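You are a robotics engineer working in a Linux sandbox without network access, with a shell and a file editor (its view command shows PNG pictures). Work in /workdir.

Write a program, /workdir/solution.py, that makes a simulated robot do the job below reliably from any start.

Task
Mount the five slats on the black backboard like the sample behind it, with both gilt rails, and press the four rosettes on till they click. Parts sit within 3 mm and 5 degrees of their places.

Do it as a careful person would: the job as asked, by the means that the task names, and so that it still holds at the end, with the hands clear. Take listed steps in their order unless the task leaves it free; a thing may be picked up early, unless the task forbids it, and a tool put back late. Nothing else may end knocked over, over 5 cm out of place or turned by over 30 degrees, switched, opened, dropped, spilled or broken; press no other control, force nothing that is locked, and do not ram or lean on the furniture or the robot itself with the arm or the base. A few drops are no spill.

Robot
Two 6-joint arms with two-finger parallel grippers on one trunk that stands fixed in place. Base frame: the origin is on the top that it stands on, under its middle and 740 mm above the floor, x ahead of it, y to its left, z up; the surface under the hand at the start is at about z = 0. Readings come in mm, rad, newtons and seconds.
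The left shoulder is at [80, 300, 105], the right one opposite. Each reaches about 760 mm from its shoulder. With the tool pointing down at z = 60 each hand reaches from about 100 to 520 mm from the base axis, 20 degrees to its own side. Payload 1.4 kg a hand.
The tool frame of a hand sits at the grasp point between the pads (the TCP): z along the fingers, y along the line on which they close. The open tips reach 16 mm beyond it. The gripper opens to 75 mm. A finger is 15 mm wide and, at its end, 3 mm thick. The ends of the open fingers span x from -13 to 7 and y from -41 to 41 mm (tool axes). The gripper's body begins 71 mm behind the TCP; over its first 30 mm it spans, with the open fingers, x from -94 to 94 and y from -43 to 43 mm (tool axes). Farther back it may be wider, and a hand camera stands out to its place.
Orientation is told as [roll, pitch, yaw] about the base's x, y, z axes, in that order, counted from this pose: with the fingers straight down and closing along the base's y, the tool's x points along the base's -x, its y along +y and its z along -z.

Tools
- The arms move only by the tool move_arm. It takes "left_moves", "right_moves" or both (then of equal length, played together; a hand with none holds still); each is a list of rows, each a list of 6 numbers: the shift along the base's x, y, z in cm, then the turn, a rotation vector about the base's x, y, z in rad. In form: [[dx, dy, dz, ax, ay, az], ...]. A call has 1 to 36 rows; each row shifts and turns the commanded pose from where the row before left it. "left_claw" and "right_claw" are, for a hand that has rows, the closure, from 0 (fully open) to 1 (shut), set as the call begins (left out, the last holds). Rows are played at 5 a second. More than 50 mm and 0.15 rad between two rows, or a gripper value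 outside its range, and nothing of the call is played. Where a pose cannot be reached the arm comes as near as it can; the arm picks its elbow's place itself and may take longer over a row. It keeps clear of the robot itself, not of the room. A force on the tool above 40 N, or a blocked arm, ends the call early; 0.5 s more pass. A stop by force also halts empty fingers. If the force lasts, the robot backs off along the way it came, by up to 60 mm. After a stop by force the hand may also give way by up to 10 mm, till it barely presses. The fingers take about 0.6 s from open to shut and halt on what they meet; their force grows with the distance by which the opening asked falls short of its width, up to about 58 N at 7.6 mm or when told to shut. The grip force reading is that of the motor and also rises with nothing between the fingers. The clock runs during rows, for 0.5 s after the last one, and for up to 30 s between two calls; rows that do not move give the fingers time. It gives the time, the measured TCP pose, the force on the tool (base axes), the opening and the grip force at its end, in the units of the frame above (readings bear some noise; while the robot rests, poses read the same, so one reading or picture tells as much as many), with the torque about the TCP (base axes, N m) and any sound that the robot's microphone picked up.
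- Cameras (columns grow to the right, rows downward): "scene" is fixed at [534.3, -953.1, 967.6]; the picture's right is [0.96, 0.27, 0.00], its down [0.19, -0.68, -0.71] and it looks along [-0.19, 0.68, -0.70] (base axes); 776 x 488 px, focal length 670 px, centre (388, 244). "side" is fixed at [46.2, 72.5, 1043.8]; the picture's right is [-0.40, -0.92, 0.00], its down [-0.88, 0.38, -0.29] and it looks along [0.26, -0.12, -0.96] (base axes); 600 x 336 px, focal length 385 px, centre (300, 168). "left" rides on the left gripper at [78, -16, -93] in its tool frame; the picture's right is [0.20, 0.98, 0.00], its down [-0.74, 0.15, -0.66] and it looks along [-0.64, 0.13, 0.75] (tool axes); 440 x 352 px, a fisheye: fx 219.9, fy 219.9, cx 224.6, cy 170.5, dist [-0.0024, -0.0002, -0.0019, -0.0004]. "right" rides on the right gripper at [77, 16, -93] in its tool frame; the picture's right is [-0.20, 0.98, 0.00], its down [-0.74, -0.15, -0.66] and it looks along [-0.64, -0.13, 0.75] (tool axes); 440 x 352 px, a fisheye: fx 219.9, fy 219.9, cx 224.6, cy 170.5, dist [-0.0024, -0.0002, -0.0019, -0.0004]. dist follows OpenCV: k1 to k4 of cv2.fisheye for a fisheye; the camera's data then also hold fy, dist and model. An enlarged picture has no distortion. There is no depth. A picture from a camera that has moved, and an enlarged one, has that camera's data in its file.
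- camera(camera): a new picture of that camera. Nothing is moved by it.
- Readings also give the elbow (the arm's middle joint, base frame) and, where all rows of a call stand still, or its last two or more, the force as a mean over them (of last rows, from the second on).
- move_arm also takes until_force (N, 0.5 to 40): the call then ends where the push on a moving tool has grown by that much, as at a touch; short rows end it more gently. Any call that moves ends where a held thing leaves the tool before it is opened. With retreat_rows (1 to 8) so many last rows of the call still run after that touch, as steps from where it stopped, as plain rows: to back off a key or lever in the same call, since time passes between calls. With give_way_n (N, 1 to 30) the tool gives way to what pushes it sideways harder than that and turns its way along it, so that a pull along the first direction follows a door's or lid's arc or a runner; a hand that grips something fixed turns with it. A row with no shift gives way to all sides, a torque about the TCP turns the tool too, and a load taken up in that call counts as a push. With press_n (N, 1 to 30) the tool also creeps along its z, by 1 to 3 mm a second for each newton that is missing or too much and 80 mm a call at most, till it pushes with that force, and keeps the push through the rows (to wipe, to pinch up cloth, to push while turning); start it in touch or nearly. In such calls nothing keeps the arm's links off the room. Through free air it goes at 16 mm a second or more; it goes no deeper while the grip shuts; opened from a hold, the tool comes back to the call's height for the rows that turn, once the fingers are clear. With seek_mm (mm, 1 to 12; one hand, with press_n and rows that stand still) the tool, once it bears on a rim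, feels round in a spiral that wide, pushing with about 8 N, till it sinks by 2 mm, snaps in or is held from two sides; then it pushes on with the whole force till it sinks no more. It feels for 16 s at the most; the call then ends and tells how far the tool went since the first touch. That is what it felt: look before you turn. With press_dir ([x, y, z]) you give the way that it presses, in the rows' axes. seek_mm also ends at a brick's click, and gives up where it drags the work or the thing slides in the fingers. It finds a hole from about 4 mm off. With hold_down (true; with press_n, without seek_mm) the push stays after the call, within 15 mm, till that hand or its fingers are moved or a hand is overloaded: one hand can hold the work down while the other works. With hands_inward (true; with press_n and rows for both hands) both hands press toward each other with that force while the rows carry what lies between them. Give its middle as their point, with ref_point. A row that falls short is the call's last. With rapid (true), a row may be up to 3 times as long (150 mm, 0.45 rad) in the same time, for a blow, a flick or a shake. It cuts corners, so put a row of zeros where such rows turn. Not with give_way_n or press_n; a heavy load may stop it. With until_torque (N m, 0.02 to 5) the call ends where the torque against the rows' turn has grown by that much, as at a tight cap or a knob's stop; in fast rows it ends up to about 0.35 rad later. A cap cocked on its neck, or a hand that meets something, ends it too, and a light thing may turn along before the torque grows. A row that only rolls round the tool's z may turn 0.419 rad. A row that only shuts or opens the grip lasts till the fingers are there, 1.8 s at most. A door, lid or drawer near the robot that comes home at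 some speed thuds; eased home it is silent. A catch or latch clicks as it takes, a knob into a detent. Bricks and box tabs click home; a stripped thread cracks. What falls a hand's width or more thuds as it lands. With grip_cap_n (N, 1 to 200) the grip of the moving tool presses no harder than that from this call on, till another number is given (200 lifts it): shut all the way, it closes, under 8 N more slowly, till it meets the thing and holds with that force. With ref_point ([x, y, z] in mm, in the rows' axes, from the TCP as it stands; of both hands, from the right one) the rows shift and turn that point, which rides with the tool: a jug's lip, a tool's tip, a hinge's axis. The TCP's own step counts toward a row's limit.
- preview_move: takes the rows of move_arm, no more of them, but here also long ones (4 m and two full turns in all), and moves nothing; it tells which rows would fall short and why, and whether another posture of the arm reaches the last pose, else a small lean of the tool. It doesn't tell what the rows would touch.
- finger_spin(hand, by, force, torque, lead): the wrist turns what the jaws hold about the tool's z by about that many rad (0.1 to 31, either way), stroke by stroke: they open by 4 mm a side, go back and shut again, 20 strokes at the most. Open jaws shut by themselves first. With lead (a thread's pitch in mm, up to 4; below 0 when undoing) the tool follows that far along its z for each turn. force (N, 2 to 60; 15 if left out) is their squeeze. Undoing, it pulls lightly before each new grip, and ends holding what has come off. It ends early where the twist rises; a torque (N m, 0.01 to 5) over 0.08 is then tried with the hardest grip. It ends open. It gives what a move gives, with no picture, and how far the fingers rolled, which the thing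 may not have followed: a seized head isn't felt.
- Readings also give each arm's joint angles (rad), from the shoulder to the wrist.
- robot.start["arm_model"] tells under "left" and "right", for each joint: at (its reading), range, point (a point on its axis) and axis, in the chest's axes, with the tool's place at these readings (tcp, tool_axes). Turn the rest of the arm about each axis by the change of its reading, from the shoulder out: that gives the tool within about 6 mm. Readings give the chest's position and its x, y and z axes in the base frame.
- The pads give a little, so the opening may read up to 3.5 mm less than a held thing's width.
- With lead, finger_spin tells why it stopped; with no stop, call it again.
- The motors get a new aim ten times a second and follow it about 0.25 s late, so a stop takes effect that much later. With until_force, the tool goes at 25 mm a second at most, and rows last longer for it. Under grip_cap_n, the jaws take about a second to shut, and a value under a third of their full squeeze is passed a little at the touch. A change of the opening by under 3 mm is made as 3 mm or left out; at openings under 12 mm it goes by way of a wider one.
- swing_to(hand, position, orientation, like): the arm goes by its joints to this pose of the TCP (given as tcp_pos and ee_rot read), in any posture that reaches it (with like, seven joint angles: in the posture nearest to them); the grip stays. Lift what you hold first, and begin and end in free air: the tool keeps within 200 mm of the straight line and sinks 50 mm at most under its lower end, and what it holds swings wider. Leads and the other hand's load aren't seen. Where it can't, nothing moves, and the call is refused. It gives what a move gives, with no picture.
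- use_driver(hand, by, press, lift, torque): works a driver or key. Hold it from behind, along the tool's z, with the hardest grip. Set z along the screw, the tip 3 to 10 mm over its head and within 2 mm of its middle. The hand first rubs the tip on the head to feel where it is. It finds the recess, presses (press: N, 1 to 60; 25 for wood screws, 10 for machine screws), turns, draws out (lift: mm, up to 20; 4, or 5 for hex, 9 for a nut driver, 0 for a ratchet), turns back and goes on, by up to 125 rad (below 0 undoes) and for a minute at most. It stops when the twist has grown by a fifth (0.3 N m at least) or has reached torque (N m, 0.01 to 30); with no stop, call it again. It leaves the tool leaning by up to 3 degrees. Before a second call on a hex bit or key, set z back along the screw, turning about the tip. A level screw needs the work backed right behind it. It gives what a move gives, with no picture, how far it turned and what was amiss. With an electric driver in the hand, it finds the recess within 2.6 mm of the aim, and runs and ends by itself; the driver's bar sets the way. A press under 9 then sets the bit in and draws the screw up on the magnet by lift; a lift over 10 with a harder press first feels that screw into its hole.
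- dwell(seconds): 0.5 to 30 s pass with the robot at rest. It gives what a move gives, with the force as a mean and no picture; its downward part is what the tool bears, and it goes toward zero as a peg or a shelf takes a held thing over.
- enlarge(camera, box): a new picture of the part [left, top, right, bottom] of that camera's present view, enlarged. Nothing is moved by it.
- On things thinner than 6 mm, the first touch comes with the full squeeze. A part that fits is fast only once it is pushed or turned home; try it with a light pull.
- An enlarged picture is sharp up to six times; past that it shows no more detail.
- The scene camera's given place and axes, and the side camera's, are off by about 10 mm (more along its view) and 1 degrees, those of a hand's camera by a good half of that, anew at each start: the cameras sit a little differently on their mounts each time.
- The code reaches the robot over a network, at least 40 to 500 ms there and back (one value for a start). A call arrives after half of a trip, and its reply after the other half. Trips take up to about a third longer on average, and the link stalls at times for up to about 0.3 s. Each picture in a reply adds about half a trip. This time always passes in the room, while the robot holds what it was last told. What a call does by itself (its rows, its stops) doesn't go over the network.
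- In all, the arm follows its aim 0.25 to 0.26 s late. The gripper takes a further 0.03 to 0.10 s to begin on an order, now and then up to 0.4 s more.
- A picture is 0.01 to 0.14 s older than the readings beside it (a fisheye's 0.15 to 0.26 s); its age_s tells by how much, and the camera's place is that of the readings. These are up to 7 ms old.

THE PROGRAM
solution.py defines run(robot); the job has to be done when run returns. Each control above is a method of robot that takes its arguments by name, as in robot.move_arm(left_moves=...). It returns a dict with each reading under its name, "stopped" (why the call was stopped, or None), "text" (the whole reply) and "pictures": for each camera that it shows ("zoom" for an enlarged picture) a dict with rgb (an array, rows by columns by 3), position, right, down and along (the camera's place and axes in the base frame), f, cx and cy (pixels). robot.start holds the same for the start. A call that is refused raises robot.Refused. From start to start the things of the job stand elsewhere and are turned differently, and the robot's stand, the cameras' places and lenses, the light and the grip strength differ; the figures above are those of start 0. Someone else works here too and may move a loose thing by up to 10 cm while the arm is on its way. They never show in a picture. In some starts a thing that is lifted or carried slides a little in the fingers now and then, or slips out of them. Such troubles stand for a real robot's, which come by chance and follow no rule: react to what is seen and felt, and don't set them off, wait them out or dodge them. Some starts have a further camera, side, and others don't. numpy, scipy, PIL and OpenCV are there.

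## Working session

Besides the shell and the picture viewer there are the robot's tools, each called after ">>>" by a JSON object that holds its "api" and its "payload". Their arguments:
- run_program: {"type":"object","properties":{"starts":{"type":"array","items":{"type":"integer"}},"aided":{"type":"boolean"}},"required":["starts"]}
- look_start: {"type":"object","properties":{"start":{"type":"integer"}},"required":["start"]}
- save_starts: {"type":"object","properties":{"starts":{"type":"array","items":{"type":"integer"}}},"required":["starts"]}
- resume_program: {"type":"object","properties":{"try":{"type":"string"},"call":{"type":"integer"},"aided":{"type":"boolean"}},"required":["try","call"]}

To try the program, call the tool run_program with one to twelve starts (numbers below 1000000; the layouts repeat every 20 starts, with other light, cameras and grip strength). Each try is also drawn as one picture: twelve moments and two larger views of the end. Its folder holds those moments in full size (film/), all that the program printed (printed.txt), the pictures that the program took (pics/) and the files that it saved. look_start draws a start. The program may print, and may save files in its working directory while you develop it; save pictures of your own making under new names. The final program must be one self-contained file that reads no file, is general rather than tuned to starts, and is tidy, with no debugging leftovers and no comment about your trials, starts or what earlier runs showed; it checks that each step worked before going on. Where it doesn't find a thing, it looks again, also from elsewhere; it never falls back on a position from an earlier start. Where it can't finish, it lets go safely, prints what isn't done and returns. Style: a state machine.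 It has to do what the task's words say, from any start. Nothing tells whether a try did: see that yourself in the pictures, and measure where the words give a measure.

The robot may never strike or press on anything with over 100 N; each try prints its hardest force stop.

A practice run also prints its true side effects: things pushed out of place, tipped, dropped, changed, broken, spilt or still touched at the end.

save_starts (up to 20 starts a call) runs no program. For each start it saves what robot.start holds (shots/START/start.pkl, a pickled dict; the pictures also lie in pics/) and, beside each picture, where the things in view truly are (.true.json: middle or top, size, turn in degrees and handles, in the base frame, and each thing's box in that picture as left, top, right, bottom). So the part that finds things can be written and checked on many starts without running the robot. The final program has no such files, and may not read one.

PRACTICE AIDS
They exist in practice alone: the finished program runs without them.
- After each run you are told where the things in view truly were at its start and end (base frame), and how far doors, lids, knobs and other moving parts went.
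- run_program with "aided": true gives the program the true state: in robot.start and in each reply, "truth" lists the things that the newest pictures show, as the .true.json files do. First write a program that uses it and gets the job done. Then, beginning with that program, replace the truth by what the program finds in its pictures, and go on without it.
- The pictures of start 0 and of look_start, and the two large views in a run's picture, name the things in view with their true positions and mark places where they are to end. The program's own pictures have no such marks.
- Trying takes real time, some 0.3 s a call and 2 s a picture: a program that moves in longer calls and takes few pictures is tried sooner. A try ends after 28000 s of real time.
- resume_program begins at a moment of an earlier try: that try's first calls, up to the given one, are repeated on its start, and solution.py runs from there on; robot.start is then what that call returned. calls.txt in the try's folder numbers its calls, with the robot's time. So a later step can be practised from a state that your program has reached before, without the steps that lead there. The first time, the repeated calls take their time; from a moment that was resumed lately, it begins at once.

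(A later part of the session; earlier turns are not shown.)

```bash
cd /workdir && cat src/c_models.py src/d_arm.py
```

```text
# ----------------------------------------------------------------------------
# Colours and shapes of the parts, the backboard, the sample and the hand
# ----------------------------------------------------------------------------

WARM = np.array([1.0, 0.0, -0.9])
RUDDY = np.array([1.0, -1.35, 0.0])
BRIGHT = np.array([0.4, 0.4, 0.2])

# Hue and its tolerance in degrees, and the saturation from which on a colour counts.
PAINTS = {"red": (5, 10, 0.48), "orange": (22, 6, 0.55), "gold": (36, 9, 0.47),
          "green": (120, 35, 0.25), "blue": (216, 20, 0.3), "purple": (288, 40, 0.19)}

BOARD_FACE = 20.0
THICKNESS = 12.0
HOLE_RADIUS = 3.65


def paint_share(colours, paint):
    """How well each of a two-dimensional array of colours matches a paint, from 0 to 1."""
    hue, saturation, value = np.moveaxis(cv2.cvtColor(colours.astype(np.float32), cv2.COLOR_RGB2HSV), -1, 0)
    middle, tolerance, least = PAINTS[paint]
    off = ((hue - middle + 180) % 360 - 180) / tolerance
    return np.exp(-off ** 4) * np.clip((saturation - least) / 0.08 + 0.5, 0, 1) * np.clip(value / 12 - 1, 0, 1)


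@dataclass
class Patch:
    """A rounded rectangle of paint along a part's middle line."""

    paint: str
    start: float
    end: float
    width: float
    rounding: float = 0.0
    weight: float = 1.0

    def distance(self, points):
        corner = np.array([self.end - self.start, self.width]) / 2 - self.rounding
        beyond = np.abs(points[..., :2] - [(self.start + self.end) / 2, 0]) - corner
        return norm(np.maximum(beyond, 0), axis=-1) + np.minimum(beyond.max(axis=-1), 0) - self.rounding


@dataclass(eq=False)
class Grasp:
    """The tool's pose in a part's frame, and how awkward it is."""

    pose: np.ndarray
    cost: float

    @staticmethod
    def at(place, yaw, lean, cost=0.0):
        """A grasp with the middle of the pads' ends on the place; the angles are in degrees."""
        return Grasp(tool_pose(place, *np.radians([yaw, lean])) @ pose(-Gripper.pad), cost + abs(lean) / 10)


class Gripper:
    """The hand's shape in the tool frame."""

    full_opening = 75.0
    pad = np.array([-1.0, 0.0, 11.0])
    # A finger's sections: z, far x, near x and thickness.
    sections = [(16.0, -5.3, 4.5, 2.7), (10.0, -13.0, 4.5, 3.8), (-11.0, -31.5, 4.5, 7.6),
                (-30.0, -48.0, 4.5, 15.6), (-45.0, -73.0, 4.5, 22.0), (-60.0, -90.0, 8.0, 23.0)]
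    body = Solid(grid([-94, 8], [-43, 43], [-90, -60]), grid([-94, -60], [-17, 17], [-110]))
    roll_axis = np.array([-44.5, 0.0, 0.0])
    wrist = Solid(ring(32, -90) + roll_axis, ring(42, -270) + roll_axis)

    @classmethod
    def fingers(cls, opening, first=0, last=6):
        return [Solid(*(grid([far, near], side * (opening / 2 + np.array([0, thick])), [z])
                        for z, far, near, thick in cls.sections[first:last])) for side in (1, -1)]

    @classmethod
    def motor(cls, roll):
        """The wrist's motor, which does not roll with the hand."""
        return Solid(grid([-99, 30], [-30, 30], [-196, -138]) @ rotation(roll * UP) + cls.roll_axis)

    @classmethod
    def outline(cls, opening):
        outlines = []
        for side in (1, -1):
            outer = [[near, side * (opening / 2 + thick), z] for z, _, near, thick in cls.sections[:5]]
            inner = [[far, side * (opening / 2 + max(-z, 0) / 16), z] for z, far, _, _ in cls.sections[:4]]
            corners = np.array((inner[::-1] + outer)[::-side])
            outlines += [line_outline(a, b, int(norm(b - a) / 2.5), -BRIGHT) for a, b in zip(corners, corners[1:])]
        return Outline.joined(outlines)


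class Slat:
    """Frame: underneath, midway between the holes, x toward the gilt head."""

    width = 40.0
    height = THICKNESS
    paint_height = THICKNESS
    least_support = 0.6
    foot = -72.5
    hem = 52.5
    holes = grid([-47.5, 47.5], [0], [0])
    pressed = False
    plunge = 9.0
    details = []
    turns = (0.0,)
    phases = (0.0,)
    yaws = np.radians(np.arange(0, 360, 6))
    # Lanes between the pins, and crosswise in front of the board, where a slat changes ends.
    stops = ([flat_pose(0, y, BOARD_FACE) for y in (27, -27, 81, -81)]
             + [flat_pose(-128, y, 0, yaw) for y in (40, -40) for yaw in (np.pi / 2, -np.pi / 2)])
    lengths = {"red": 186.0, "blue": 197.0, "purple": 206.0, "green": 197.0, "orange": 186.0}
    channels = {"red": RUDDY, "blue": (-1.0, 0.0, 1.0), "purple": (1.0, -2.0, 1.0),
                "green": (-1.0, 1.5, -0.5), "orange": RUDDY}
    grasps = [Grasp.at([x, 0, 7.5], yaw, lean, cost=abs(x - 12) / 10)
              for x, yaw, lean in grid([12, -10, 30, 45, 60, 80], [0, 180], [0, 10, 20, -10])]

    def __init__(self, colour):
        self.name = f"{colour} slat"
        head, half, robe = self.foot + self.lengths[colour], self.width / 2, np.array(self.channels[colour])
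        neck = head - half
        self.patches = [Patch(colour, self.foot, self.hem, self.width, weight=0.7),
                        Patch("gold", self.hem, head, self.width, rounding=10.0, weight=0.3)]
        self.robe = Outline.joined([
            line_outline([self.foot + 2, -half, 0], [self.hem - 2, -half, 0], 26, robe, 0.5),
            line_outline([self.hem - 2, half, 0], [self.foot + 2, half, 0], 26, robe, 0.5),
            line_outline([self.foot, half - 2, 0], [self.foot, 2 - half, 0], 10, robe, 0.7),
            line_outline([self.hem, 6, 0], [self.hem, half - 2, 0], 5, [0, -1, 0]),
            line_outline([self.hem, 2 - half, 0], [self.hem, -6, 0], 5, [0, -1, 0]),
            arc_outline(self.holes[0], HOLE_RADIUS, 2 * np.pi, 0, 14, robe),
            arc_outline(self.holes[1], HOLE_RADIUS, 1.8 * np.pi, 0.2 * np.pi, 12, robe)])
        self.head = Outline.joined([
            line_outline([self.hem + 3, -half, 0], [neck, -half, 0], 5, WARM, 0.3),
            line_outline([neck, half, 0], [self.hem + 3, half, 0], 5, WARM, 0.3),
            arc_outline([neck, 0, 0], half, -np.pi / 2, np.pi / 2, 14, WARM, 0.5)])
        plan = np.vstack([ring(half, 0) + [neck, 0, 0], grid([self.foot], [-half, half], [0])])
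        self.solid = Solid(plan, plan + self.height * UP)

    def outline(self, eye):
        side_shows = (np.cross(self.head.tangents, UP) * (eye - self.head.points)).sum(axis=1) > 0
        return Outline.joined([self.robe, self.head.only(~side_shows)]).moved(pose(self.height * UP))


class Rail:
    """Frame: underneath, midway between the holes, x along the rail."""

    name = "gilt rail"
    length = 320.0
    width = 16.0
    height = THICKNESS
    paint_height = 7.0
    least_support = 0.45
    holes = grid([-148, 148], [0], [0])
    pressed = False
    plunge = 21.0
    details = [ring(14, THICKNESS) + hole for hole in holes]
    turns = (0.0, np.pi)
    phases = (0.0,)
    stops = [flat_pose(x, y, 0, np.pi / 2) for x, y in ((190, 120), (190, -120), (-120, 0))]
    yaws = np.radians(np.arange(0, 180, 3))
    patches = [Patch("gold", -length / 2, length / 2, width)]
    solid = Solid(grid([-length / 2, length / 2], [-width / 2, width / 2], [0, height]))
    grasps = [Grasp.at([-end * x, 0, 8.0], 90 - 90 * end, lean, cost=abs(x - 60) / 15)
              for x, end, lean in grid([60, 30, 90, 0], [1, -1], [0, 10, 20])]

    def outline(self, eye):
        top = self.height * UP
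        corners = np.array([[-1, -1, 0], [1, -1, 0], [1, 1, 0], [-1, 1, 0]]) * [self.length / 2, self.width / 2, 0]
        outlines = [arc_outline(hole + top, HOLE_RADIUS, 2 * np.pi, 0, 14, WARM) for hole in self.holes]
        for start, end in zip(corners, np.roll(corners, -1, axis=0)):
            count = 40 if norm(end - start) > self.width else 6
            level = 0.0 if np.cross(end - start, UP) @ (eye - start) > 0 else top
            outlines.append(line_outline(start + level, end + level, count, WARM, 0.5))
        return Outline.joined(outlines)


class Rosette:
    """Frame: underneath its middle, x toward one of its twelve ribs."""

    name = "rosette"
    width = 24.0
    height = 16.5
    paint_height = 7.0
    least_support = 0.5
    pressed = True
    plunge = 9.0
    details = [np.vstack([ring(13, 0), ring(13, 10)])]
    holes = np.zeros((1, 3))
    turns = tuple(np.radians(np.arange(0, 360, 15)))
    phases = tuple(np.radians([0, 10, -10]))
    yaws = (0.0,)
    stops = [flat_pose(x, y, 0) for x, y in ((110, 235), (110, -235), (170, 260), (170, -260), (195, 0))]
    patches = [Patch("red", -11.5, 11.5, 23.0, rounding=11.5, weight=1.0)]
    profile = np.array([(12.9, 0.0), (12.9, 2.8), (12.9, 5.6), (12.9, 8.3), (11.2, 10.5), (7.8, 13.1),
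                        (5.2, 13.2), (3.4, 15.9), (1.0, height)])
    solid = Solid(ring(12.0, 0.0, 12), ring(12.0, 9.0, 12), ring(4.5, height, 12))
    grasps = [Grasp.at(apply(flat_pose(0, 0, 8.3 + abs(lean) / 50, np.radians(yaw)), [-lean / 18, 0, 0]), yaw, lean)
              for yaw, lean in grid(np.arange(0, 360, 15), [0, 10, 20, 30, 37, 44, -10, -20])]

    def __init__(self):
        level = np.arange(0, len(self.profile) - 0.9, 0.125)
        radius, height = (np.interp(level, range(len(self.profile)), column) for column in self.profile.T)
        spokes = ring(1.0, 0.0, 240)
        ribbed = spokes * (0.91 + 0.09 * np.abs(np.arange(240) % 20 / 10 - 1) ** 1.4)[:, None]
        self.surface = (radius[:, None, None] * ribbed + height[:, None, None] * UP).reshape(-1, 3)

    def outline(self, eye, count=120):
        """The silhouette: the outermost surface point in each direction round the line of sight."""
        sight = unit(UP * self.height / 2 - eye)
        across = unit(np.cross(sight, UP) + 1e-9)
        along = np.cross(across, sight)
        offsets = self.surface - eye
        flat = (offsets @ across + 1j * (offsets @ along)) / (offsets @ sight)
        sector = np.round(np.angle(flat) / (2 * np.pi) * count).astype(int) % count
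        order = np.lexsort((np.abs(flat), sector))
        rim = order[np.r_[np.diff(sector[order]) > 0, True]]
        way = np.roll(flat[rim], -1) - np.roll(flat[rim], 1)
        return Outline.of(self.surface[rim], unit(np.outer(way.real, across) + np.outer(way.imag, along)), RUDDY, 0.5)


class Backboard:
    """The backboard with its pins and posts, in the world frame."""

    face = BOARD_FACE
    pin_height = 9.0
    post_height = 33.0
    rows = (-47.5, 47.5)
    columns = (108.0, 54.0, 0.0, -54.0, -108.0)
    pins = grid(rows, columns, [face])
    posts = grid(rows, [148.0, -148.0], [face])
    slab = Solid(grid([-82, 149], [-165, 165], [2, face]))
    brackets = [Solid(grid(xs, ys, [0, 18]))
                for xs, ys in itertools.product([(-97, -47), (114, 164)], [(130, 179.5), (-130, -179.5)])]
    pin = Solid(ring(3.0, 0.0, 4), ring(3.0, pin_height, 4))
    post = Solid(ring(3.0, 0.0, 4), ring(3.0, post_height, 4))
    collar = Solid(ring(9.0, 0.0), ring(9.0, THICKNESS))
    studs = np.vstack([pins + UP * pin_height / 2, posts + UP * (THICKNESS + post_height) / 2])

    @classmethod
    def solids(cls):
        return ([(solid, np.eye(4)) for solid in [cls.slab] + cls.brackets] + [(cls.pin, pose(foot)) for foot in cls.pins]
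                + [(solid, pose(foot)) for foot in cls.posts for solid in (cls.post, cls.collar)])

    @classmethod
    def outline(cls, eye):
        pin = [(2.9, 0.0), (2.9, cls.pin_height - 2.5), (1.8, cls.pin_height)]
        post = [(2.9, THICKNESS), (2.9, cls.post_height - 2.5), (1.8, cls.post_height)]
        return Outline.joined([turned_outline(foot, pin, eye, 14, WARM) for foot in cls.pins]
                              + [turned_outline(foot, post, eye, 10, WARM, 0.6) for foot in cls.posts])

    @classmethod
    def slat_seats(cls):
        return [flat_pose(0, y, cls.face) for y in cls.columns]

    @classmethod
    def rail_seats(cls):
        return [flat_pose(x, 0, cls.face + THICKNESS, np.pi / 2) for x in cls.rows]

    @classmethod
    def rosette_seats(cls):
        return [pose(foot + 2 * THICKNESS * UP) for foot in cls.posts]


class Sample:
    """The finished piece on its stand. Frame: on the table under the middle of the stand's front."""

    # The sample's own backboard frame, and roughly where the stand is looked for.
    board = pose([69.5, 0.0, 116.0], rotation([0, -np.radians(65), 0])) @ pose(-Backboard.face * UP)
    behind_board = pose([243.0, 0.0, 0.0])
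    stand = Solid(grid([0, 169], [-180, 180], [0, 30]))
    panel = Solid(apply(board, Backboard.slab.corners))
    prop = Solid(grid([45, 155], [-125, 125], [30]), grid([155], [-125, 125], [240]))
    wall = Solid(grid([202, 230], [-600, 600], [0, 400]))


# ----------------------------------------------------------------------------
# The arms
# ----------------------------------------------------------------------------

STILL = np.zeros(6)


class Linkage:
    """An arm's joints as the robot describes them, in the robot's base frame."""

    # Rough masses of the links (kg), and the last joint that carries each.
    masses = ((1.4, 1), (1.0, 2), (0.8, 3), (0.9, 5))

    def __init__(self, start, hand):
        model = start["arm_model"][hand]
        chest = pose(start["chest position"], np.array(start["chest axes"]).T)
        self.moving = [index for index, (low, high) in enumerate(model["range"]) if high > low]
        self.rest = np.array(model["at"])[self.moving]
        self.limits = np.array(model["range"])[self.moving].T
        self.points = apply(chest, model["point"])[self.moving]
        self.axes = unit(np.array(model["axis"])[self.moving] @ chest[:3, :3].T)
        self.rest_tool = chest @ pose(model["tcp"], Rotation.from_matrix(np.array(model["tool_axes"]).T).as_matrix())

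    def chain(self, angles):
        """The tool's pose, and each joint's point and axis."""
        frame, points, axes = np.eye(4), [], []
        for point, axis, turn in zip(self.points, self.axes, angles - self.rest):
            points.append(apply(frame, point))
            axes.append(frame[:3, :3] @ axis)
            turned = rotation(axis * turn)
            frame = frame @ pose(point - turned @ point, turned)
        return frame @ self.rest_tool, np.array(points), np.array(axes)

    def tool(self, angles):
        return self.chain(angles)[0]

    def load(self, angles):
        """The torque of the arm's own weight on each joint, in N m."""
        tool, points, axes = self.chain(angles)
        middles = [points[1:3].mean(axis=0), points[2:4].mean(axis=0), points[4], 0.6 * points[5] + 0.4 * tool[:3, 3]]
        torques, sideways = np.zeros(len(angles)), np.c_[axes[:, 1], -axes[:, 0]]
        for middle, (mass, last) in zip(middles, self.masses):
            torques[:last + 1] += 9.8e-3 * mass * ((middle - points)[:, :2] * sideways).sum(axis=1)[:last + 1]
        return torques

    def heading(self, place):
        """The direction from the shoulder to a place."""
        return np.arctan2(*(place - self.points[0])[1::-1])

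    def solve(self, goal, margin):
        """Joint angles for a tool pose that keep a margin to their limits, and by how much they miss it."""
        angles = self.rest.copy()
        angles[0] += self.axes[0, 2] * (self.heading(goal[:3, 3]) - self.heading(self.rest_tool[:3, 3]))
        for _ in range(25):
            tool, points, axes = self.chain(angles)
            miss = np.r_[goal[:3, 3] - tool[:3, 3], 200 * rotation_vector(goal[:3, :3] @ tool[:3, :3].T)]
            jacobian = np.c_[np.cross(axes, tool[:3, 3] - points), 200 * axes].T
            step = np.linalg.solve(jacobian.T @ jacobian + 50 * np.eye(len(angles)), jacobian.T @ miss)
            step *= min(1.0, 0.6 / (np.abs(step).max() + 1e-9))
            previous, angles = angles, np.clip(angles + step, self.limits[0] + margin, self.limits[1] - margin)
            if np.abs(angles - previous).max() < 1e-4:
                break
        return angles, norm(miss)


class Arm:
    """One arm with its gripper and camera, steered in the world frame."""

    # Doubt in the joints' zeros, their give under load, the base's pose and the hand's mounting.
    doubts = np.array([[0.04] * 6, [0.01] * 6, [30, 30, 3, 0.006, 0.006, 0.05], [1.5, 1.5, 1.5, 0.008, 0.008, 0.008]])
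    # A fading shake frees the joints from their friction and centres their play.
    shake = np.array([3.5, -2.8, 2.2, -1.7, 1.3, -0.9, 0.5, 0.0])
    foot = Solid(ring(63, 0, 12), ring(60, 165, 12))
    trunk = Solid(grid([-80, 20], [-50, 50], [0, 500]))

    def __init__(self, robot, hand):
        self.robot, self.hand = robot, hand
        self.side = 1 if hand == "left" else -1
        self.linkage = Linkage(robot.start, hand)
        self.reading = robot.start
        self.base = np.eye(4)
        self.errors = np.zeros(self.doubts.shape)
        self.sightings = []
        self.pictures = [Picture(robot.start["pictures"][hand])]
        roll, pitch, yaw = self.read("ee_rot")
        self.told_eye = inv(tool_pose(self.read("tcp_pos"), yaw, -pitch, roll)) @ self.pictures[0].told_pose
        self.eye = self.told_eye
        self.lens = Solid(apply(self.eye, grid([-11, 11], [-11, 11], [1, -21])), grid([-15], [-8, 8], [-112, -135]))
        self.held = None
        self.grip = None
        self.way_down = []
        self.clicked = False

    def read(self, name):
        return np.array(self.reading[f"{self.hand}_{name}"])

    @property
    def angles(self):
        return self.read("joint angles")[self.linkage.moving]

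    @property
    def opening(self):
        return float(self.read("width"))

    @property
    def tool(self):
        return self.tool_at(self.angles, self.errors)

    def tool_at(self, angles, errors):
        zeros, give, base, mounting = errors
        bent = angles + zeros + give * self.linkage.load(angles)
        return nudged(nudged(self.base, base) @ self.linkage.tool(bent), mounting)

    def solve(self, goal, margin=0.03):
        """The joint readings at which the tool truly stands at the goal, and by how much they miss it."""
        zeros, give, base, mounting = self.errors
        bent, miss = self.linkage.solve(inv(nudged(self.base, base)) @ goal @ inv(nudged(np.eye(4), mounting)), margin)
        angles = bent - zeros
        for _ in range(2):
            angles = bent - zeros - give * self.linkage.load(angles)
        return angles, miss

    def robot_solids(self):
        """The foot of this arm and the trunk, which the hands have to keep clear of."""
        foot = pose(self.linkage.points[0] * [1, 1, 0])
        base = nudged(self.base, self.errors[2])
        return [(self.foot, base @ foot), (self.trunk, base)]

    def heading(self, frame):
        """The world direction from the shoulder to a pose."""
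        return np.arctan2(*(frame[:3, 3] - apply(self.base, self.linkage.points[0]))[1::-1])

    def find_fingers(self):
        """Measures how the camera sits on the hand, from the open fingers in the pictures so far."""
        picture = self.pictures[0].with_colours(np.mean([each.smooth for each in self.pictures], axis=0))
        outline, told = Gripper.outline(Gripper.full_opening), inv(self.told_eye)
        shifts = grid(*[np.arange(-15, 15.1, 1.5)] * 3)
        pixels = picture.project(apply(told, outline.points + shifts[:, None]))
        across = 1.5 * edge_normals(picture, outline.moved(told))
        contrast = np.tanh((picture.colours(pixels + across) - picture.colours(pixels - across)) @ BRIGHT / 8)
        guess = told @ pose(shifts[contrast.mean(axis=1).argmax()])
        fit = fit_outline([picture], lambda _: outline, guess, [6, 6, 6, 0.008, 0.008, 0.008], (2, 1.5, 1, 0.7), told)
        self.eye = inv(fit.pose)

    def calibrate(self, camera):
        """Fits the arm's errors to the camera poses measured on the backboard, with this one added."""
        self.sightings.append((self.angles, camera))
        self.find_fingers()

        def misses(scaled):
            errors = scaled.reshape(self.doubts.shape) * self.doubts
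            twists = [twist_between(self.tool_at(angles, errors) @ self.eye, seen) / np.repeat([0.5, 0.003], 3)
                      for angles, seen in self.sightings]
            return np.concatenate(twists + [scaled])

        solution = least_squares(misses, (self.errors / self.doubts).ravel(), loss="soft_l1", f_scale=2.0, max_nfev=8)
        self.errors = solution.x.reshape(self.doubts.shape) * self.doubts

    def between(self, start, end, stride):
        """Poses on the straight way from start to end that turn the wrist the way it can."""
        first, last = (np.r_[frame[:3, 3], tool_angles(frame)] for frame in (start, end))
        for values, frame in ((first, start), (last, end)):
            values[3] = self.heading(frame) + wrapped(values[3] - self.heading(frame))
        count = int(max(norm((last - first)[:3]) / stride, norm((last - first)[3:]) / 0.1)) + 1
        return [tool_pose(values[:3], *values[3:]) for values in np.linspace(first, last, count + 1)[1:]]

    def play(self, rows, opening=None, **options):
        """Plays rows of base-frame steps (mm, rad), till their end or till a call is stopped."""
        if opening is not None:
            options[f"{self.hand}_claw"] = float(np.clip(1 - opening / Gripper.full_opening, 0, 1))
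        rows = np.array(rows, float) * [0.1, 0.1, 0.1, 1, 1, 1]
        for first in range(0, len(rows), 36):
            self.reading = self.robot.move_arm(**{f"{self.hand}_moves": rows[first:first + 36].tolist()}, **options)
            for sound in re.findall(r"snap|click|pop", " ".join(re.findall(r"heard:.*", self.reading["text"]))):
                self.clicked = sound != "pop"
            if self.reading["stopped"]:
                break

    def rows_to(self, goals, stride):
        here, told, rows = self.tool, self.linkage.tool(self.angles), []
        for goal in goals:
            for step in self.between(here, goal, stride):
                previous, told = told, self.linkage.tool(self.solve(step)[0])
                row = np.r_[told[:3, 3] - previous[:3, 3], rotation_vector(told @ inv(previous))]
                count = int(max(norm(row[:3]) / 45, norm(row[3:]) / 0.14)) + 1
                rows += [row / count] * count
            here = goal
        return rows

    def shaking(self):
        way = np.array([1.0, self.side, 0.8, 0.002, 0.002, 0.005 * self.side])
        return [STILL] + [row for step in np.diff(self.shake, prepend=0.0) for row in (step * way, STILL)]

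    def move(self, *goals, stride=30.0, settle=False, opening=None):
        """Moves the tool through the goals; gives whether it got near the last one."""
        self.way_down = []
        self.play(self.rows_to(goals, stride) + (self.shaking() if settle else []) + [STILL] * 2, opening)
        return not self.reading["stopped"] and norm((self.tool - goals[-1])[:3, 3]) < 20.0

    def descend(self, *goals, stride):
        """Moves the tool down through the goals; gives whether nothing held it up."""
        rows = self.rows_to(goals, stride)
        self.way_down += rows
        self.play(rows + self.shaking() + [STILL] * 2)
        short = self.tool[2, 3] - goals[-1][2, 3]
        return short < (4.5 if self.read("ft_force")[2] > 4.0 else 8.0)

    def back_up(self):
        """Takes the last descent back, and with it the push on whatever held the tool up."""
        rows, self.way_down = [-row for row in self.way_down[::-1]], []
        self.play(rows + [STILL] * 2)

    def feel_in(self, force):
        """Lowers the tool, feels round for the hole if it lands on a rim, and pushes with the force."""
        self.way_down += [np.r_[-6 * UP, 0, 0, 0]] * 3
        self.play([STILL] * 5, press_n=force, press_dir=[0, 0, -1], seek_mm=4)

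    def press_home(self):
        """Presses down, harder and harder, till a click is heard."""
        for force in (20, 30):
            if not self.clicked:
                self.feel_in(force)
        if not self.clicked:
            self.play([np.r_[-1.5 * UP, 0, 0, 0]] * 36, until_force=36)

    def set_opening(self, opening):
        self.play([STILL] * 3, opening)

    def photograph(self):
        return Picture(self.robot.camera(camera=self.hand)["pictures"][self.hand])

    def enlarge(self, box):
        return Picture(self.robot.enlarge(camera=self.hand, box=[int(edge) for edge in box])["pictures"]["zoom"])
```

```bash
cd /workdir && cat src/e_seeing.py src/f_planning.py
```

```text
# ----------------------------------------------------------------------------
# What is known of the scene, and looking at it
# ----------------------------------------------------------------------------

TABLE_DOUBT = 6.5


def levelled(frame):
    """A measured pose, put flat on the table if that is where it lies."""
    lies = abs(frame[2, 3]) < TABLE_DOUBT and tilt_of(frame) < 0.05
    return flat_pose(*frame[:2, 3], 0.0, yaw_of(frame)) if lies else frame


@dataclass(eq=False)
class Part:
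    """A part of the job: the seats it may take, where it was last seen, and the seat it is on."""

    shape: object
    seats: list
    pose: np.ndarray = None
    seat: np.ndarray = None
    clicked: bool = False
    tries: int = 0
    failed_grasps: Counter = field(default_factory=Counter)
    false_places: list = field(default_factory=list)


class Scene:
    def __init__(self):
        self.parts = []
        self.sample = Sample.behind_board
        self.sample_parts = ([(Rail(), seat) for seat in Backboard.rail_seats()]
                             + [(Rosette(), seat) for seat in Backboard.rosette_seats()])

    def sample_solids(self):
        return ([(solid, self.sample) for solid in (Sample.stand, Sample.panel, Sample.prop, Sample.wall)]
                + [(shape.solid, self.sample @ Sample.board @ seat) for shape, seat in self.sample_parts])

    def part_solids(self, without=()):
        return [(part.shape.solid, part.pose) for part in self.parts if part.pose is not None and part not in without]

    def mounted(self):
        return [part for part in self.parts if part.seat is not None]

    def free_seats(self, part):
        taken = [other.seat for other in self.mounted() if other is not part]
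        return [seat for seat in part.seats if not any(np.allclose(seat, other) for other in taken)]


class View:
    """What a hand's camera sees from where its arm stands."""

    def __init__(self, arm, scene):
        self.arm, self.scene = arm, scene
        self.pictures = [arm.photograph()]
        self.tool = arm.tool
        opening = max(arm.opening, arm.held.shape.width - 1 if arm.held else 0)
        self.hand = Gripper.fingers(opening) + [Gripper.body]

    @property
    def camera(self):
        return self.tool @ self.arm.eye

    def aim(self, goal):
        """The goal as the arm has to be told it, given where this view puts the tool."""
        return self.arm.tool @ inv(self.tool) @ goal

    def zoom(self, points, border=10):
        """Adds an enlarged picture of the given world points."""
        picture = self.pictures[0]
        pixels = picture.project(apply(inv(self.camera), points))
        low, high = pixels.min(axis=0) - border, pixels.max(axis=0) + border
        side = np.clip((high - low).max(), 76, 230)
        corner = np.clip((low + high - side) / 2, 0, picture.size - side)
        self.pictures.append(self.arm.enlarge(np.r_[corner, corner + side]))

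    def unhidden(self, points, camera, solids, with_held=True):
        """Which world points neither the hand nor the given solids hide from the camera."""
        tool = camera @ inv(self.arm.eye)
        blockers = [(solid, tool, 1.5) for solid in self.hand]
        blockers += [(solid, raised(frame, -1.5), 1.0) for solid, frame in solids]
        if self.arm.held and with_held:
            blockers.append((self.arm.held.shape.solid, tool @ self.arm.grip, 2.0))
        shown = np.ones(len(points), bool)
        for solid, frame, margin in blockers:
            back = inv(frame)
            shown &= ~solid.hides(apply(back, camera[:3, 3]), apply(back, points), margin)
        return shown

    def shown(self, points, camera, part=None):
        solids = self.scene.part_solids(without=(part, self.arm.held)) + self.scene.sample_solids()
        return self.unhidden(points, camera, solids, part is not self.arm.held)

    def edges(self, shape, frame, camera, part=None):
        """The visible outline, in the world, of a shape that stands at the frame."""
        outline = shape.outline(apply(inv(frame), camera[:3, 3])).moved(frame)
        return outline.only(self.shown(outline.points, camera, part))

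    def fit(self, edges_from, guess, spread, slack):
        """Fits a body's world pose; edges_from(camera) gives its outline when it stands at the guess."""
        fit = fit_outline(self.pictures, lambda seen: edges_from(guess @ inv(seen)).moved(inv(guess)),
                          inv(self.camera) @ guess, spread, slack)
        return Fit(self.camera @ fit.pose, fit.support, fit.count)

    def paint_match(self, part, frame):
        """How well the colours where the part would stand are its own, from 0 to 1."""
        picture, patch = self.pictures[0], part.shape.patches[0]
        spots = grid(np.linspace(patch.start, patch.end, 24), np.linspace(-0.5, 0.5, 9) * patch.width, [10.0])
        points = apply(frame, spots[patch.distance(spots) < -3])
        pixels = picture.project(apply(inv(self.camera), points))
        pixels = pixels[picture.shows(pixels) & self.shown(points, self.camera, part)]
        return paint_share(picture.colours(pixels[None]), patch.paint).mean() if len(pixels) > 8 else 0.0

    def measure(self, part, guess, *searches):
        """The part's world pose, or None if it isn't there. The searches are tried in turn till one
        is clear; each gives the doubt in the guess, and how far from it edges are looked for."""
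        fits = []
        for spread, reach in searches:
            slack = [step for step in (14.0, 10.0, 7.0, 4.5, 3.0, 2.0, 1.2, 0.7) if step <= reach]
            for start in (guess @ flat_pose(0, 0, 0, turn) for turn in part.shape.phases):
                fit = self.fit(lambda camera: self.edges(part.shape, start, camera, part), start, spread, slack)
                clear = fit.support > part.shape.least_support and fit.count > 25
                if clear and fit.pose[2, 3] > -TABLE_DOUBT and self.paint_match(part, fit.pose) > 0.3:
                    fits.append(fit)
            if any(fit.support > 0.7 for fit in fits):
                break
        return max(fits, key=lambda fit: fit.support).pose if fits else None

    def register(self, doubt=3.0, slack=(4.0, 2.5, 1.5, 0.8)):
        """Corrects the tool's pose by the backboard and what is mounted on it; gives the fit."""
        def landmarks(camera):
            return Outline.joined([self.edges(Backboard, np.eye(4), camera)]
                                  + [self.edges(part.shape, part.pose, camera, part)
                                     for part in self.scene.mounted() if part is not self.arm.held])

        fit = self.fit(landmarks, np.eye(4), doubt * np.array([1, 1, 1, 0.003, 0.003, 0.003]), slack)
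        if fit.support > 0.5 and fit.count > 40:
            self.tool = inv(fit.pose) @ self.tool
            return True
        return False

    def stud_spots(self):
        """The pixels of small warm spots on a grey ground."""
        colours = self.pictures[0].smooth
        spots = cv2.morphologyEx((colours @ WARM).astype(np.float32), cv2.MORPH_TOPHAT, np.ones((17, 17))) > 13
        warmth = (colours[..., 0] - colours[..., 2]) / (colours[..., 0] + colours[..., 2] + 10)
        grey = cv2.blur((np.abs(warmth) < 0.11).astype(np.float32), (21, 21))
        _, _, stats, middles = cv2.connectedComponentsWithStats(spots.astype(np.uint8))
        area = stats[:, cv2.CC_STAT_AREA]
        return middles[(area > 5) & (area < 500) & (grey[tuple(middles.astype(int).T[::-1])] > 0.4)]

    def find_backboard(self, reach):
        """Corrects the tool's pose by the pattern of pins, which is looked for within reach."""
        picture, camera, spots = self.pictures[0], self.camera, self.stud_spots()
        rays = picture.rays(spots) @ camera[:3, :3].T
        spots, rays = spots[rays[:, 2] < -0.3], rays[rays[:, 2] < -0.3]
        places = camera[:3, 3] + rays * (Backboard.studs[0, 2] - camera[2, 3]) / rays[:, 2:]

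        def gaps(board):
            return picture.project(apply(inv(camera) @ board, Backboard.studs))[:, None] - spots

        def agreement(board, tolerance=3.5):
            return np.exp(-(norm(gaps(board), axis=2).min(axis=1) / tolerance) ** 2).sum()

        def refined(board):
            twist = np.zeros(6)
            for gate in (14, 9, 5):
                apart = norm(gaps(nudged(board, twist)), axis=2)
                near = np.flatnonzero(apart.min(axis=1) < gate)
                pairs = near, apart[near].argmin(axis=1)
                twist = least_squares(lambda x: np.r_[gaps(nudged(board, x))[pairs].ravel(), x / [15, 15, 10, .06, .06, .1]],
                                      twist, loss="soft_l1", max_nfev=10).x
            return nudged(board, twist)

        guesses = [pose(place) @ flat_pose(0, 0, 0, yaw) @ pose(-pin) for place in places
                   for pin in Backboard.studs[:len(Backboard.pins)] for yaw in (-0.08, 0.0, 0.08)]
        guesses = sorted((board for board in guesses if norm(board[:3, 3]) < reach), key=lambda board: -agreement(board, 10))
        if not guesses:
            return False
        board = max(map(refined, guesses[:12]), key=agreement)
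        neighbours = [refined(board @ pose([0, step, 0])) for step in (54, -54) if reach > 54]
        board, *others = sorted([board] + neighbours, key=agreement, reverse=True)
        if agreement(board) < (max(agreement(others[0]) + 1.2, 7.5) if others else 4.5):
            return False
        self.tool = inv(board) @ self.tool
        return self.register(doubt=10.0)

    def read_sample(self):
        """Finds the sample and gives its slats' colours from left to right, or None."""
        picture, colours = self.pictures[0], list(Slat.lengths)
        robes = np.array([apply(Sample.board @ seat, grid([-25, -15, 15, 25], [-13, 0, 13], [THICKNESS]))
                          for seat in Backboard.slat_seats()])

        def reading(stand):
            seen = picture.colours(picture.project(apply(inv(self.camera) @ stand, robes)))
            shares = np.array([paint_share(seen, colour).mean(axis=1) for colour in colours]).T
            columns, order = linear_sum_assignment(-shares)
            return shares[columns, order], [colours[index] for index in order]

        stands = [pose(shift) @ Sample.behind_board for shift in grid(range(-60, 61, 10), range(-90, 91, 6), [0])]
        stand = max(stands, key=lambda each: reading(each)[0].sum() - norm(each - Sample.behind_board) / 200)
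        shares, order = reading(stand)
        if shares.min() < 0.25:
            return None
        slats = [(Slat(colour), seat) for colour, seat in zip(order, Backboard.slat_seats())]

        def outline(camera):
            pieces = [(shape, stand @ Sample.board @ seat) for shape, seat in slats + self.scene.sample_parts]
            outlines = []
            for shape, frame in pieces[:7]:
                edges = shape.outline(apply(inv(frame), camera[:3, 3])).moved(frame)
                others = [(other.solid, place) for other, place in pieces if other is not shape]
                outlines.append(edges.only(self.unhidden(edges.points, camera, others)))
            return Outline.joined(outlines)

        fit = self.fit(outline, stand, [20, 20, 2, 0.005, 0.005, 0.05], (12.0, 8.0, 5.0, 3.0, 2.0))
        self.scene.sample = flat_pose(*fit.pose[:2, 3], 0, yaw_of(fit.pose))
        return order


class TableMap:
    """The table seen from above, pieced together from the sharpest views of each spot."""

    step = 3.0

    def __init__(self, scene):
        xs, ys = np.arange(-270, 430, self.step), np.arange(-570, 571, self.step)
        self.scene = scene
        self.points = grid(xs, ys, [THICKNESS]).reshape(len(xs), len(ys), 3)
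        self.colours = np.zeros(self.points.shape, np.float32)
        self.slopes = np.zeros(self.points.shape)
        self.sharpness = np.zeros(self.points.shape[:2])
        self.points[self.covered(Backboard.slab, np.eye(4), 0.0), 2] += Backboard.face
        for part in scene.mounted():
            self.points[self.covered(part.shape.solid, part.pose, 7.0), 2] = part.pose[2, 3] + 2 * THICKNESS

    def covered(self, solid, frame, margin):
        """The spots in which a flat body shows, given the slant at which each spot was seen."""
        near = norm(self.points - frame[:3, 3], axis=2) < np.abs(solid.corners).max() * 1.5 + 60
        levels = frame[2, 3] + np.array([0.0, 7.0, 14.0])[:, None, None]
        spots = self.points[near] + self.slopes[near] * (levels - self.points[near][:, 2:])
        spots = apply(inv(frame), spots.reshape(-1, 3)) * [1, 1, 0] + 4 * UP
        near[near] = (solid.distance(spots).reshape(3, -1) < margin).any(axis=0)
        return near

    def add(self, view):
        picture, camera = view.pictures[0], view.camera
        seen = apply(inv(camera), self.points)
        pixels = picture.project(seen)
        sharpness = camera[2, 3] / norm(seen, axis=2) ** 3
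        better = picture.shows(pixels) & (sharpness > np.maximum(self.sharpness, 2e-6))
        sample = [(solid, raised(frame, 3.0)) for solid, frame in self.scene.sample_solids()]
        better[better] = view.unhidden(self.points[better], camera, sample)
        self.colours[better] = picture.colours(pixels)[better]
        self.sharpness[better] = sharpness[better]
        sights = self.points[better] - camera[:3, 3]
        self.slopes[better] = sights * [1, 1, 0] / sights[:, 2:]

    def find(self, part):
        """Where the map looks most like the part, away from the other parts, and how alike (1 at best)."""
        shape, trust = part.shape, np.ones(self.sharpness.shape)
        for other in self.scene.parts:
            if other is not part and other.pose is not None:
                trust[self.covered(other.shape.solid, other.pose, 3.0)] = 0.0
        trust *= 0.7 ** np.maximum(sum(self.covered(shape.solid, place, 3.0) for place in part.false_places) - 1, 0)
        shares = [paint_share(self.colours, patch.paint) * trust for patch in shape.patches]
        reach = int((np.abs(shape.solid.corners).max() + 14) / self.step)
        offsets = grid(*[np.arange(-reach, reach + 1) * self.step] * 2, [0]).reshape(2 * reach + 1, -1, 3)
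        found, best = None, 0.25
        for yaw in shape.yaws:
            score = 0.0
            for patch, share in zip(shape.patches, shares):
                distance = patch.distance(offsets @ rotation(yaw * UP))
                inside, around = distance < -1.5, (distance > 4) & (distance < 12)
                stencil = patch.weight * (inside / inside.sum() - 1.3 * around / around.sum())
                score = score + cv2.filter2D(share, -1, stencil.astype(np.float32), borderType=cv2.BORDER_CONSTANT)
            spot = np.unravel_index(score.argmax(), score.shape)
            if score[spot] > best:
                place = self.points[spot] + self.slopes[spot] * (shape.paint_height - THICKNESS)
                found, best = flat_pose(*place - THICKNESS * UP, yaw), score[spot]
        return found, best


# ----------------------------------------------------------------------------
# Planning: which arm takes a part how, and where it puts it
# ----------------------------------------------------------------------------

LIFT_HEIGHT = 48.0
TRAVEL_HEIGHT = 88.0
CLEAR_OF_SAMPLE = 105.0
FARTHEST_ACROSS = 270.0
FINGER_ROOM = 5.5


@dataclass
class Transfer:
    """One arm's carrying a part to a target, which lies on a seat or is a stop on the way."""

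    arm: Arm
    grasp: Grasp
    source: np.ndarray
    target: np.ndarray
    seat: np.ndarray
    cost: float


def backed_off(tool, height):
    """A pose so much higher: straight up at first, then back along the fingers."""
    return nudged(raised(tool, min(height, 10.0)), [0, 0, max(height - 10.0, 0.0) / tool[2, 2], 0, 0, 0])


def way_out(tool, scene):
    """The poses that lead from a working pose up into free air, away from the sample."""
    rise = max(LIFT_HEIGHT - tool[2, 3], 0.0)
    lifted = backed_off(tool, rise)
    x, y, z = lifted[:3, 3]
    free = [min(x, scene.sample[0, 3] - CLEAR_OF_SAMPLE), y, max(z, TRAVEL_HEIGHT)]
    return [raised(tool, min(rise, 10.0)), lifted, pose(free, tool[:3, :3])]


class Planner:
    """Plans the next transfer of one part in the scene as it stands."""

    def __init__(self, arms, scene, part):
        self.arms, self.scene, self.part = arms, scene, part
        self.solids = (Backboard.solids() + scene.sample_solids() + scene.part_solids(without=(part,))
                       + [solid for arm in arms for solid in arm.robot_solids()])
        self.backs = [inv(frame) for _, frame in self.solids]
        self.skins = [apply(frame, solid.skin()) for solid, frame in self.solids]
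        self.tops = np.array([skin[:, 2].max() for skin in self.skins])
        opening = part.shape.width + 2 * FINGER_ROOM
        self.tips = Gripper.fingers(opening, 0, 3)
        self.hand = Gripper.fingers(opening, 2) + [Gripper.body, Gripper.wrist]
        self.known_costs = {}
        self.start = levelled(part.pose)

    def clearance(self, bodies, frame, floor):
        """How near the bodies at the frame come to the things that stand higher than the floor."""
        corners = apply(frame, np.vstack([body.corners for body in bodies]))
        low, high, back = corners.min(axis=0) - 15, corners.max(axis=0) + 15, inv(frame)
        nearest = 15.0 if floor else min(15.0, corners[:, 2].min())
        for index in np.flatnonzero(self.tops > max(floor, low[2])):
            nearest = min(nearest, self.solids[index][0].distance(apply(self.backs[index], corners)).min())
            skin = self.skins[index]
            close = apply(back, skin[((skin > low) & (skin < high)).all(axis=1)])
            nearest = min([nearest] + [body.distance(close).min() for body in bodies if len(close)])
        return nearest

    def working_cost(self, arm, tool, floor):
        """How awkward it is for the arm to work at a tool pose; infinite if it can't."""
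        key = (arm.hand, tool.round(2).tobytes())
        if key not in self.known_costs:
            self.known_costs[key] = np.inf
            angles, miss = arm.solve(tool, margin=0.08)
            above, lifted, free = way_out(tool, self.scene)
            if miss < 1.0 and arm.side * tool[1, 3] > -FARTHEST_ACROSS and max(arm.solve(step)[1] for step in (lifted, free)) < 4.0:
                slack = np.minimum(angles - arm.linkage.limits[0], arm.linkage.limits[1] - angles)
                hand = self.hand + [arm.lens, Gripper.motor(angles[5])]
                room = min(min(self.clearance(self.tips, step, floor + 4), self.clearance(hand, step, 0) / 2)
                           for step in [tool, above, lifted] + arm.between(lifted, free, 25.0))
                if room > -3.0:
                    self.known_costs[key] = 25 * np.maximum(0.4 - slack, 0).sum() + max(7.0 - room, 0) ** 2 / 3
        return self.known_costs[key]

    def taking_cost(self, arm, grasp, source):
        """How awkward it is to take the part from a pose; the sample should not hide it from the camera."""
        tool = source @ grasp.pose
        eye, corners = (backed_off(tool, 30.0) @ arm.eye)[:3, 3], apply(source, self.part.shape.solid.corners)
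        hidden = [solid.hides(apply(inv(frame), eye), apply(inv(frame), corners), -3.0)
                  for solid, frame in self.scene.sample_solids()]
        return grasp.cost + self.working_cost(arm, tool, source[2, 3]) + 20 * np.any(hidden, axis=0).mean()

    def best_transfer(self, source, targets, on_seat):
        """The least awkward transfer from a pose to one of the targets, or None."""
        shape, best, limit = self.part.shape, None, np.inf
        for grasp, arm in itertools.product(sorted(shape.grasps, key=lambda each: each.cost), self.arms):
            if grasp.cost >= limit or (on_seat and grasp.cost > 2.0 and shape.pressed):
                break
            taking = self.taking_cost(arm, grasp, source)
            taking += 5.0 * self.part.failed_grasps[grasp] * (source is self.start)
            for target, turn in itertools.product(targets, shape.turns) if taking < limit else ():
                turned = target @ flat_pose(0, 0, 0, turn)
                tool = turned @ grasp.pose
                yaw = tool_angles(tool)[0]
                facing = abs(wrapped(yaw - arm.heading(tool))) / 10
                # A red rosette can't be told from a red slat, so the camera should look past it outward.
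                facing += 10 * max(-np.sin(yaw) * np.sign(target[1, 3]), 0) * (on_seat and shape.pressed)
                cost = taking + facing + self.working_cost(arm, tool, target[2, 3])
                if cost < limit:
                    best, limit = Transfer(arm, grasp, source, turned, target if on_seat else None, cost), cost
        return best

    def stops(self):
        """Free places where the part can be laid down to be taken anew, by either arm."""
        body = [self.part.shape.solid]
        return [stop for stop in self.part.shape.stops if self.clearance(body, stop, stop[2, 3] + 4) > 3.0]

    def next_transfer(self):
        """The first transfer of the cheapest route to a seat, or None if there is no route."""
        seats = self.scene.free_seats(self.part)
        routes, best, limit = [(0.0, None, self.start)], None, np.inf
        for _ in range(3):
            for cost, first, place in routes:
                last = self.best_transfer(place, seats, on_seat=True)
                if last and cost + last.cost < limit:
                    best, limit = first or last, cost + last.cost
            onward = []
            for stop in self.stops():
                legs = [(cost + 6.0 + leg.cost, first or leg, stop) for cost, first, place in routes
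                        if cost + 6.0 < limit and place is not stop and (leg := self.best_transfer(place, [stop], False))]
                onward += [min(legs, key=lambda route: route[0])] if legs else []
            routes = onward
        return best
```

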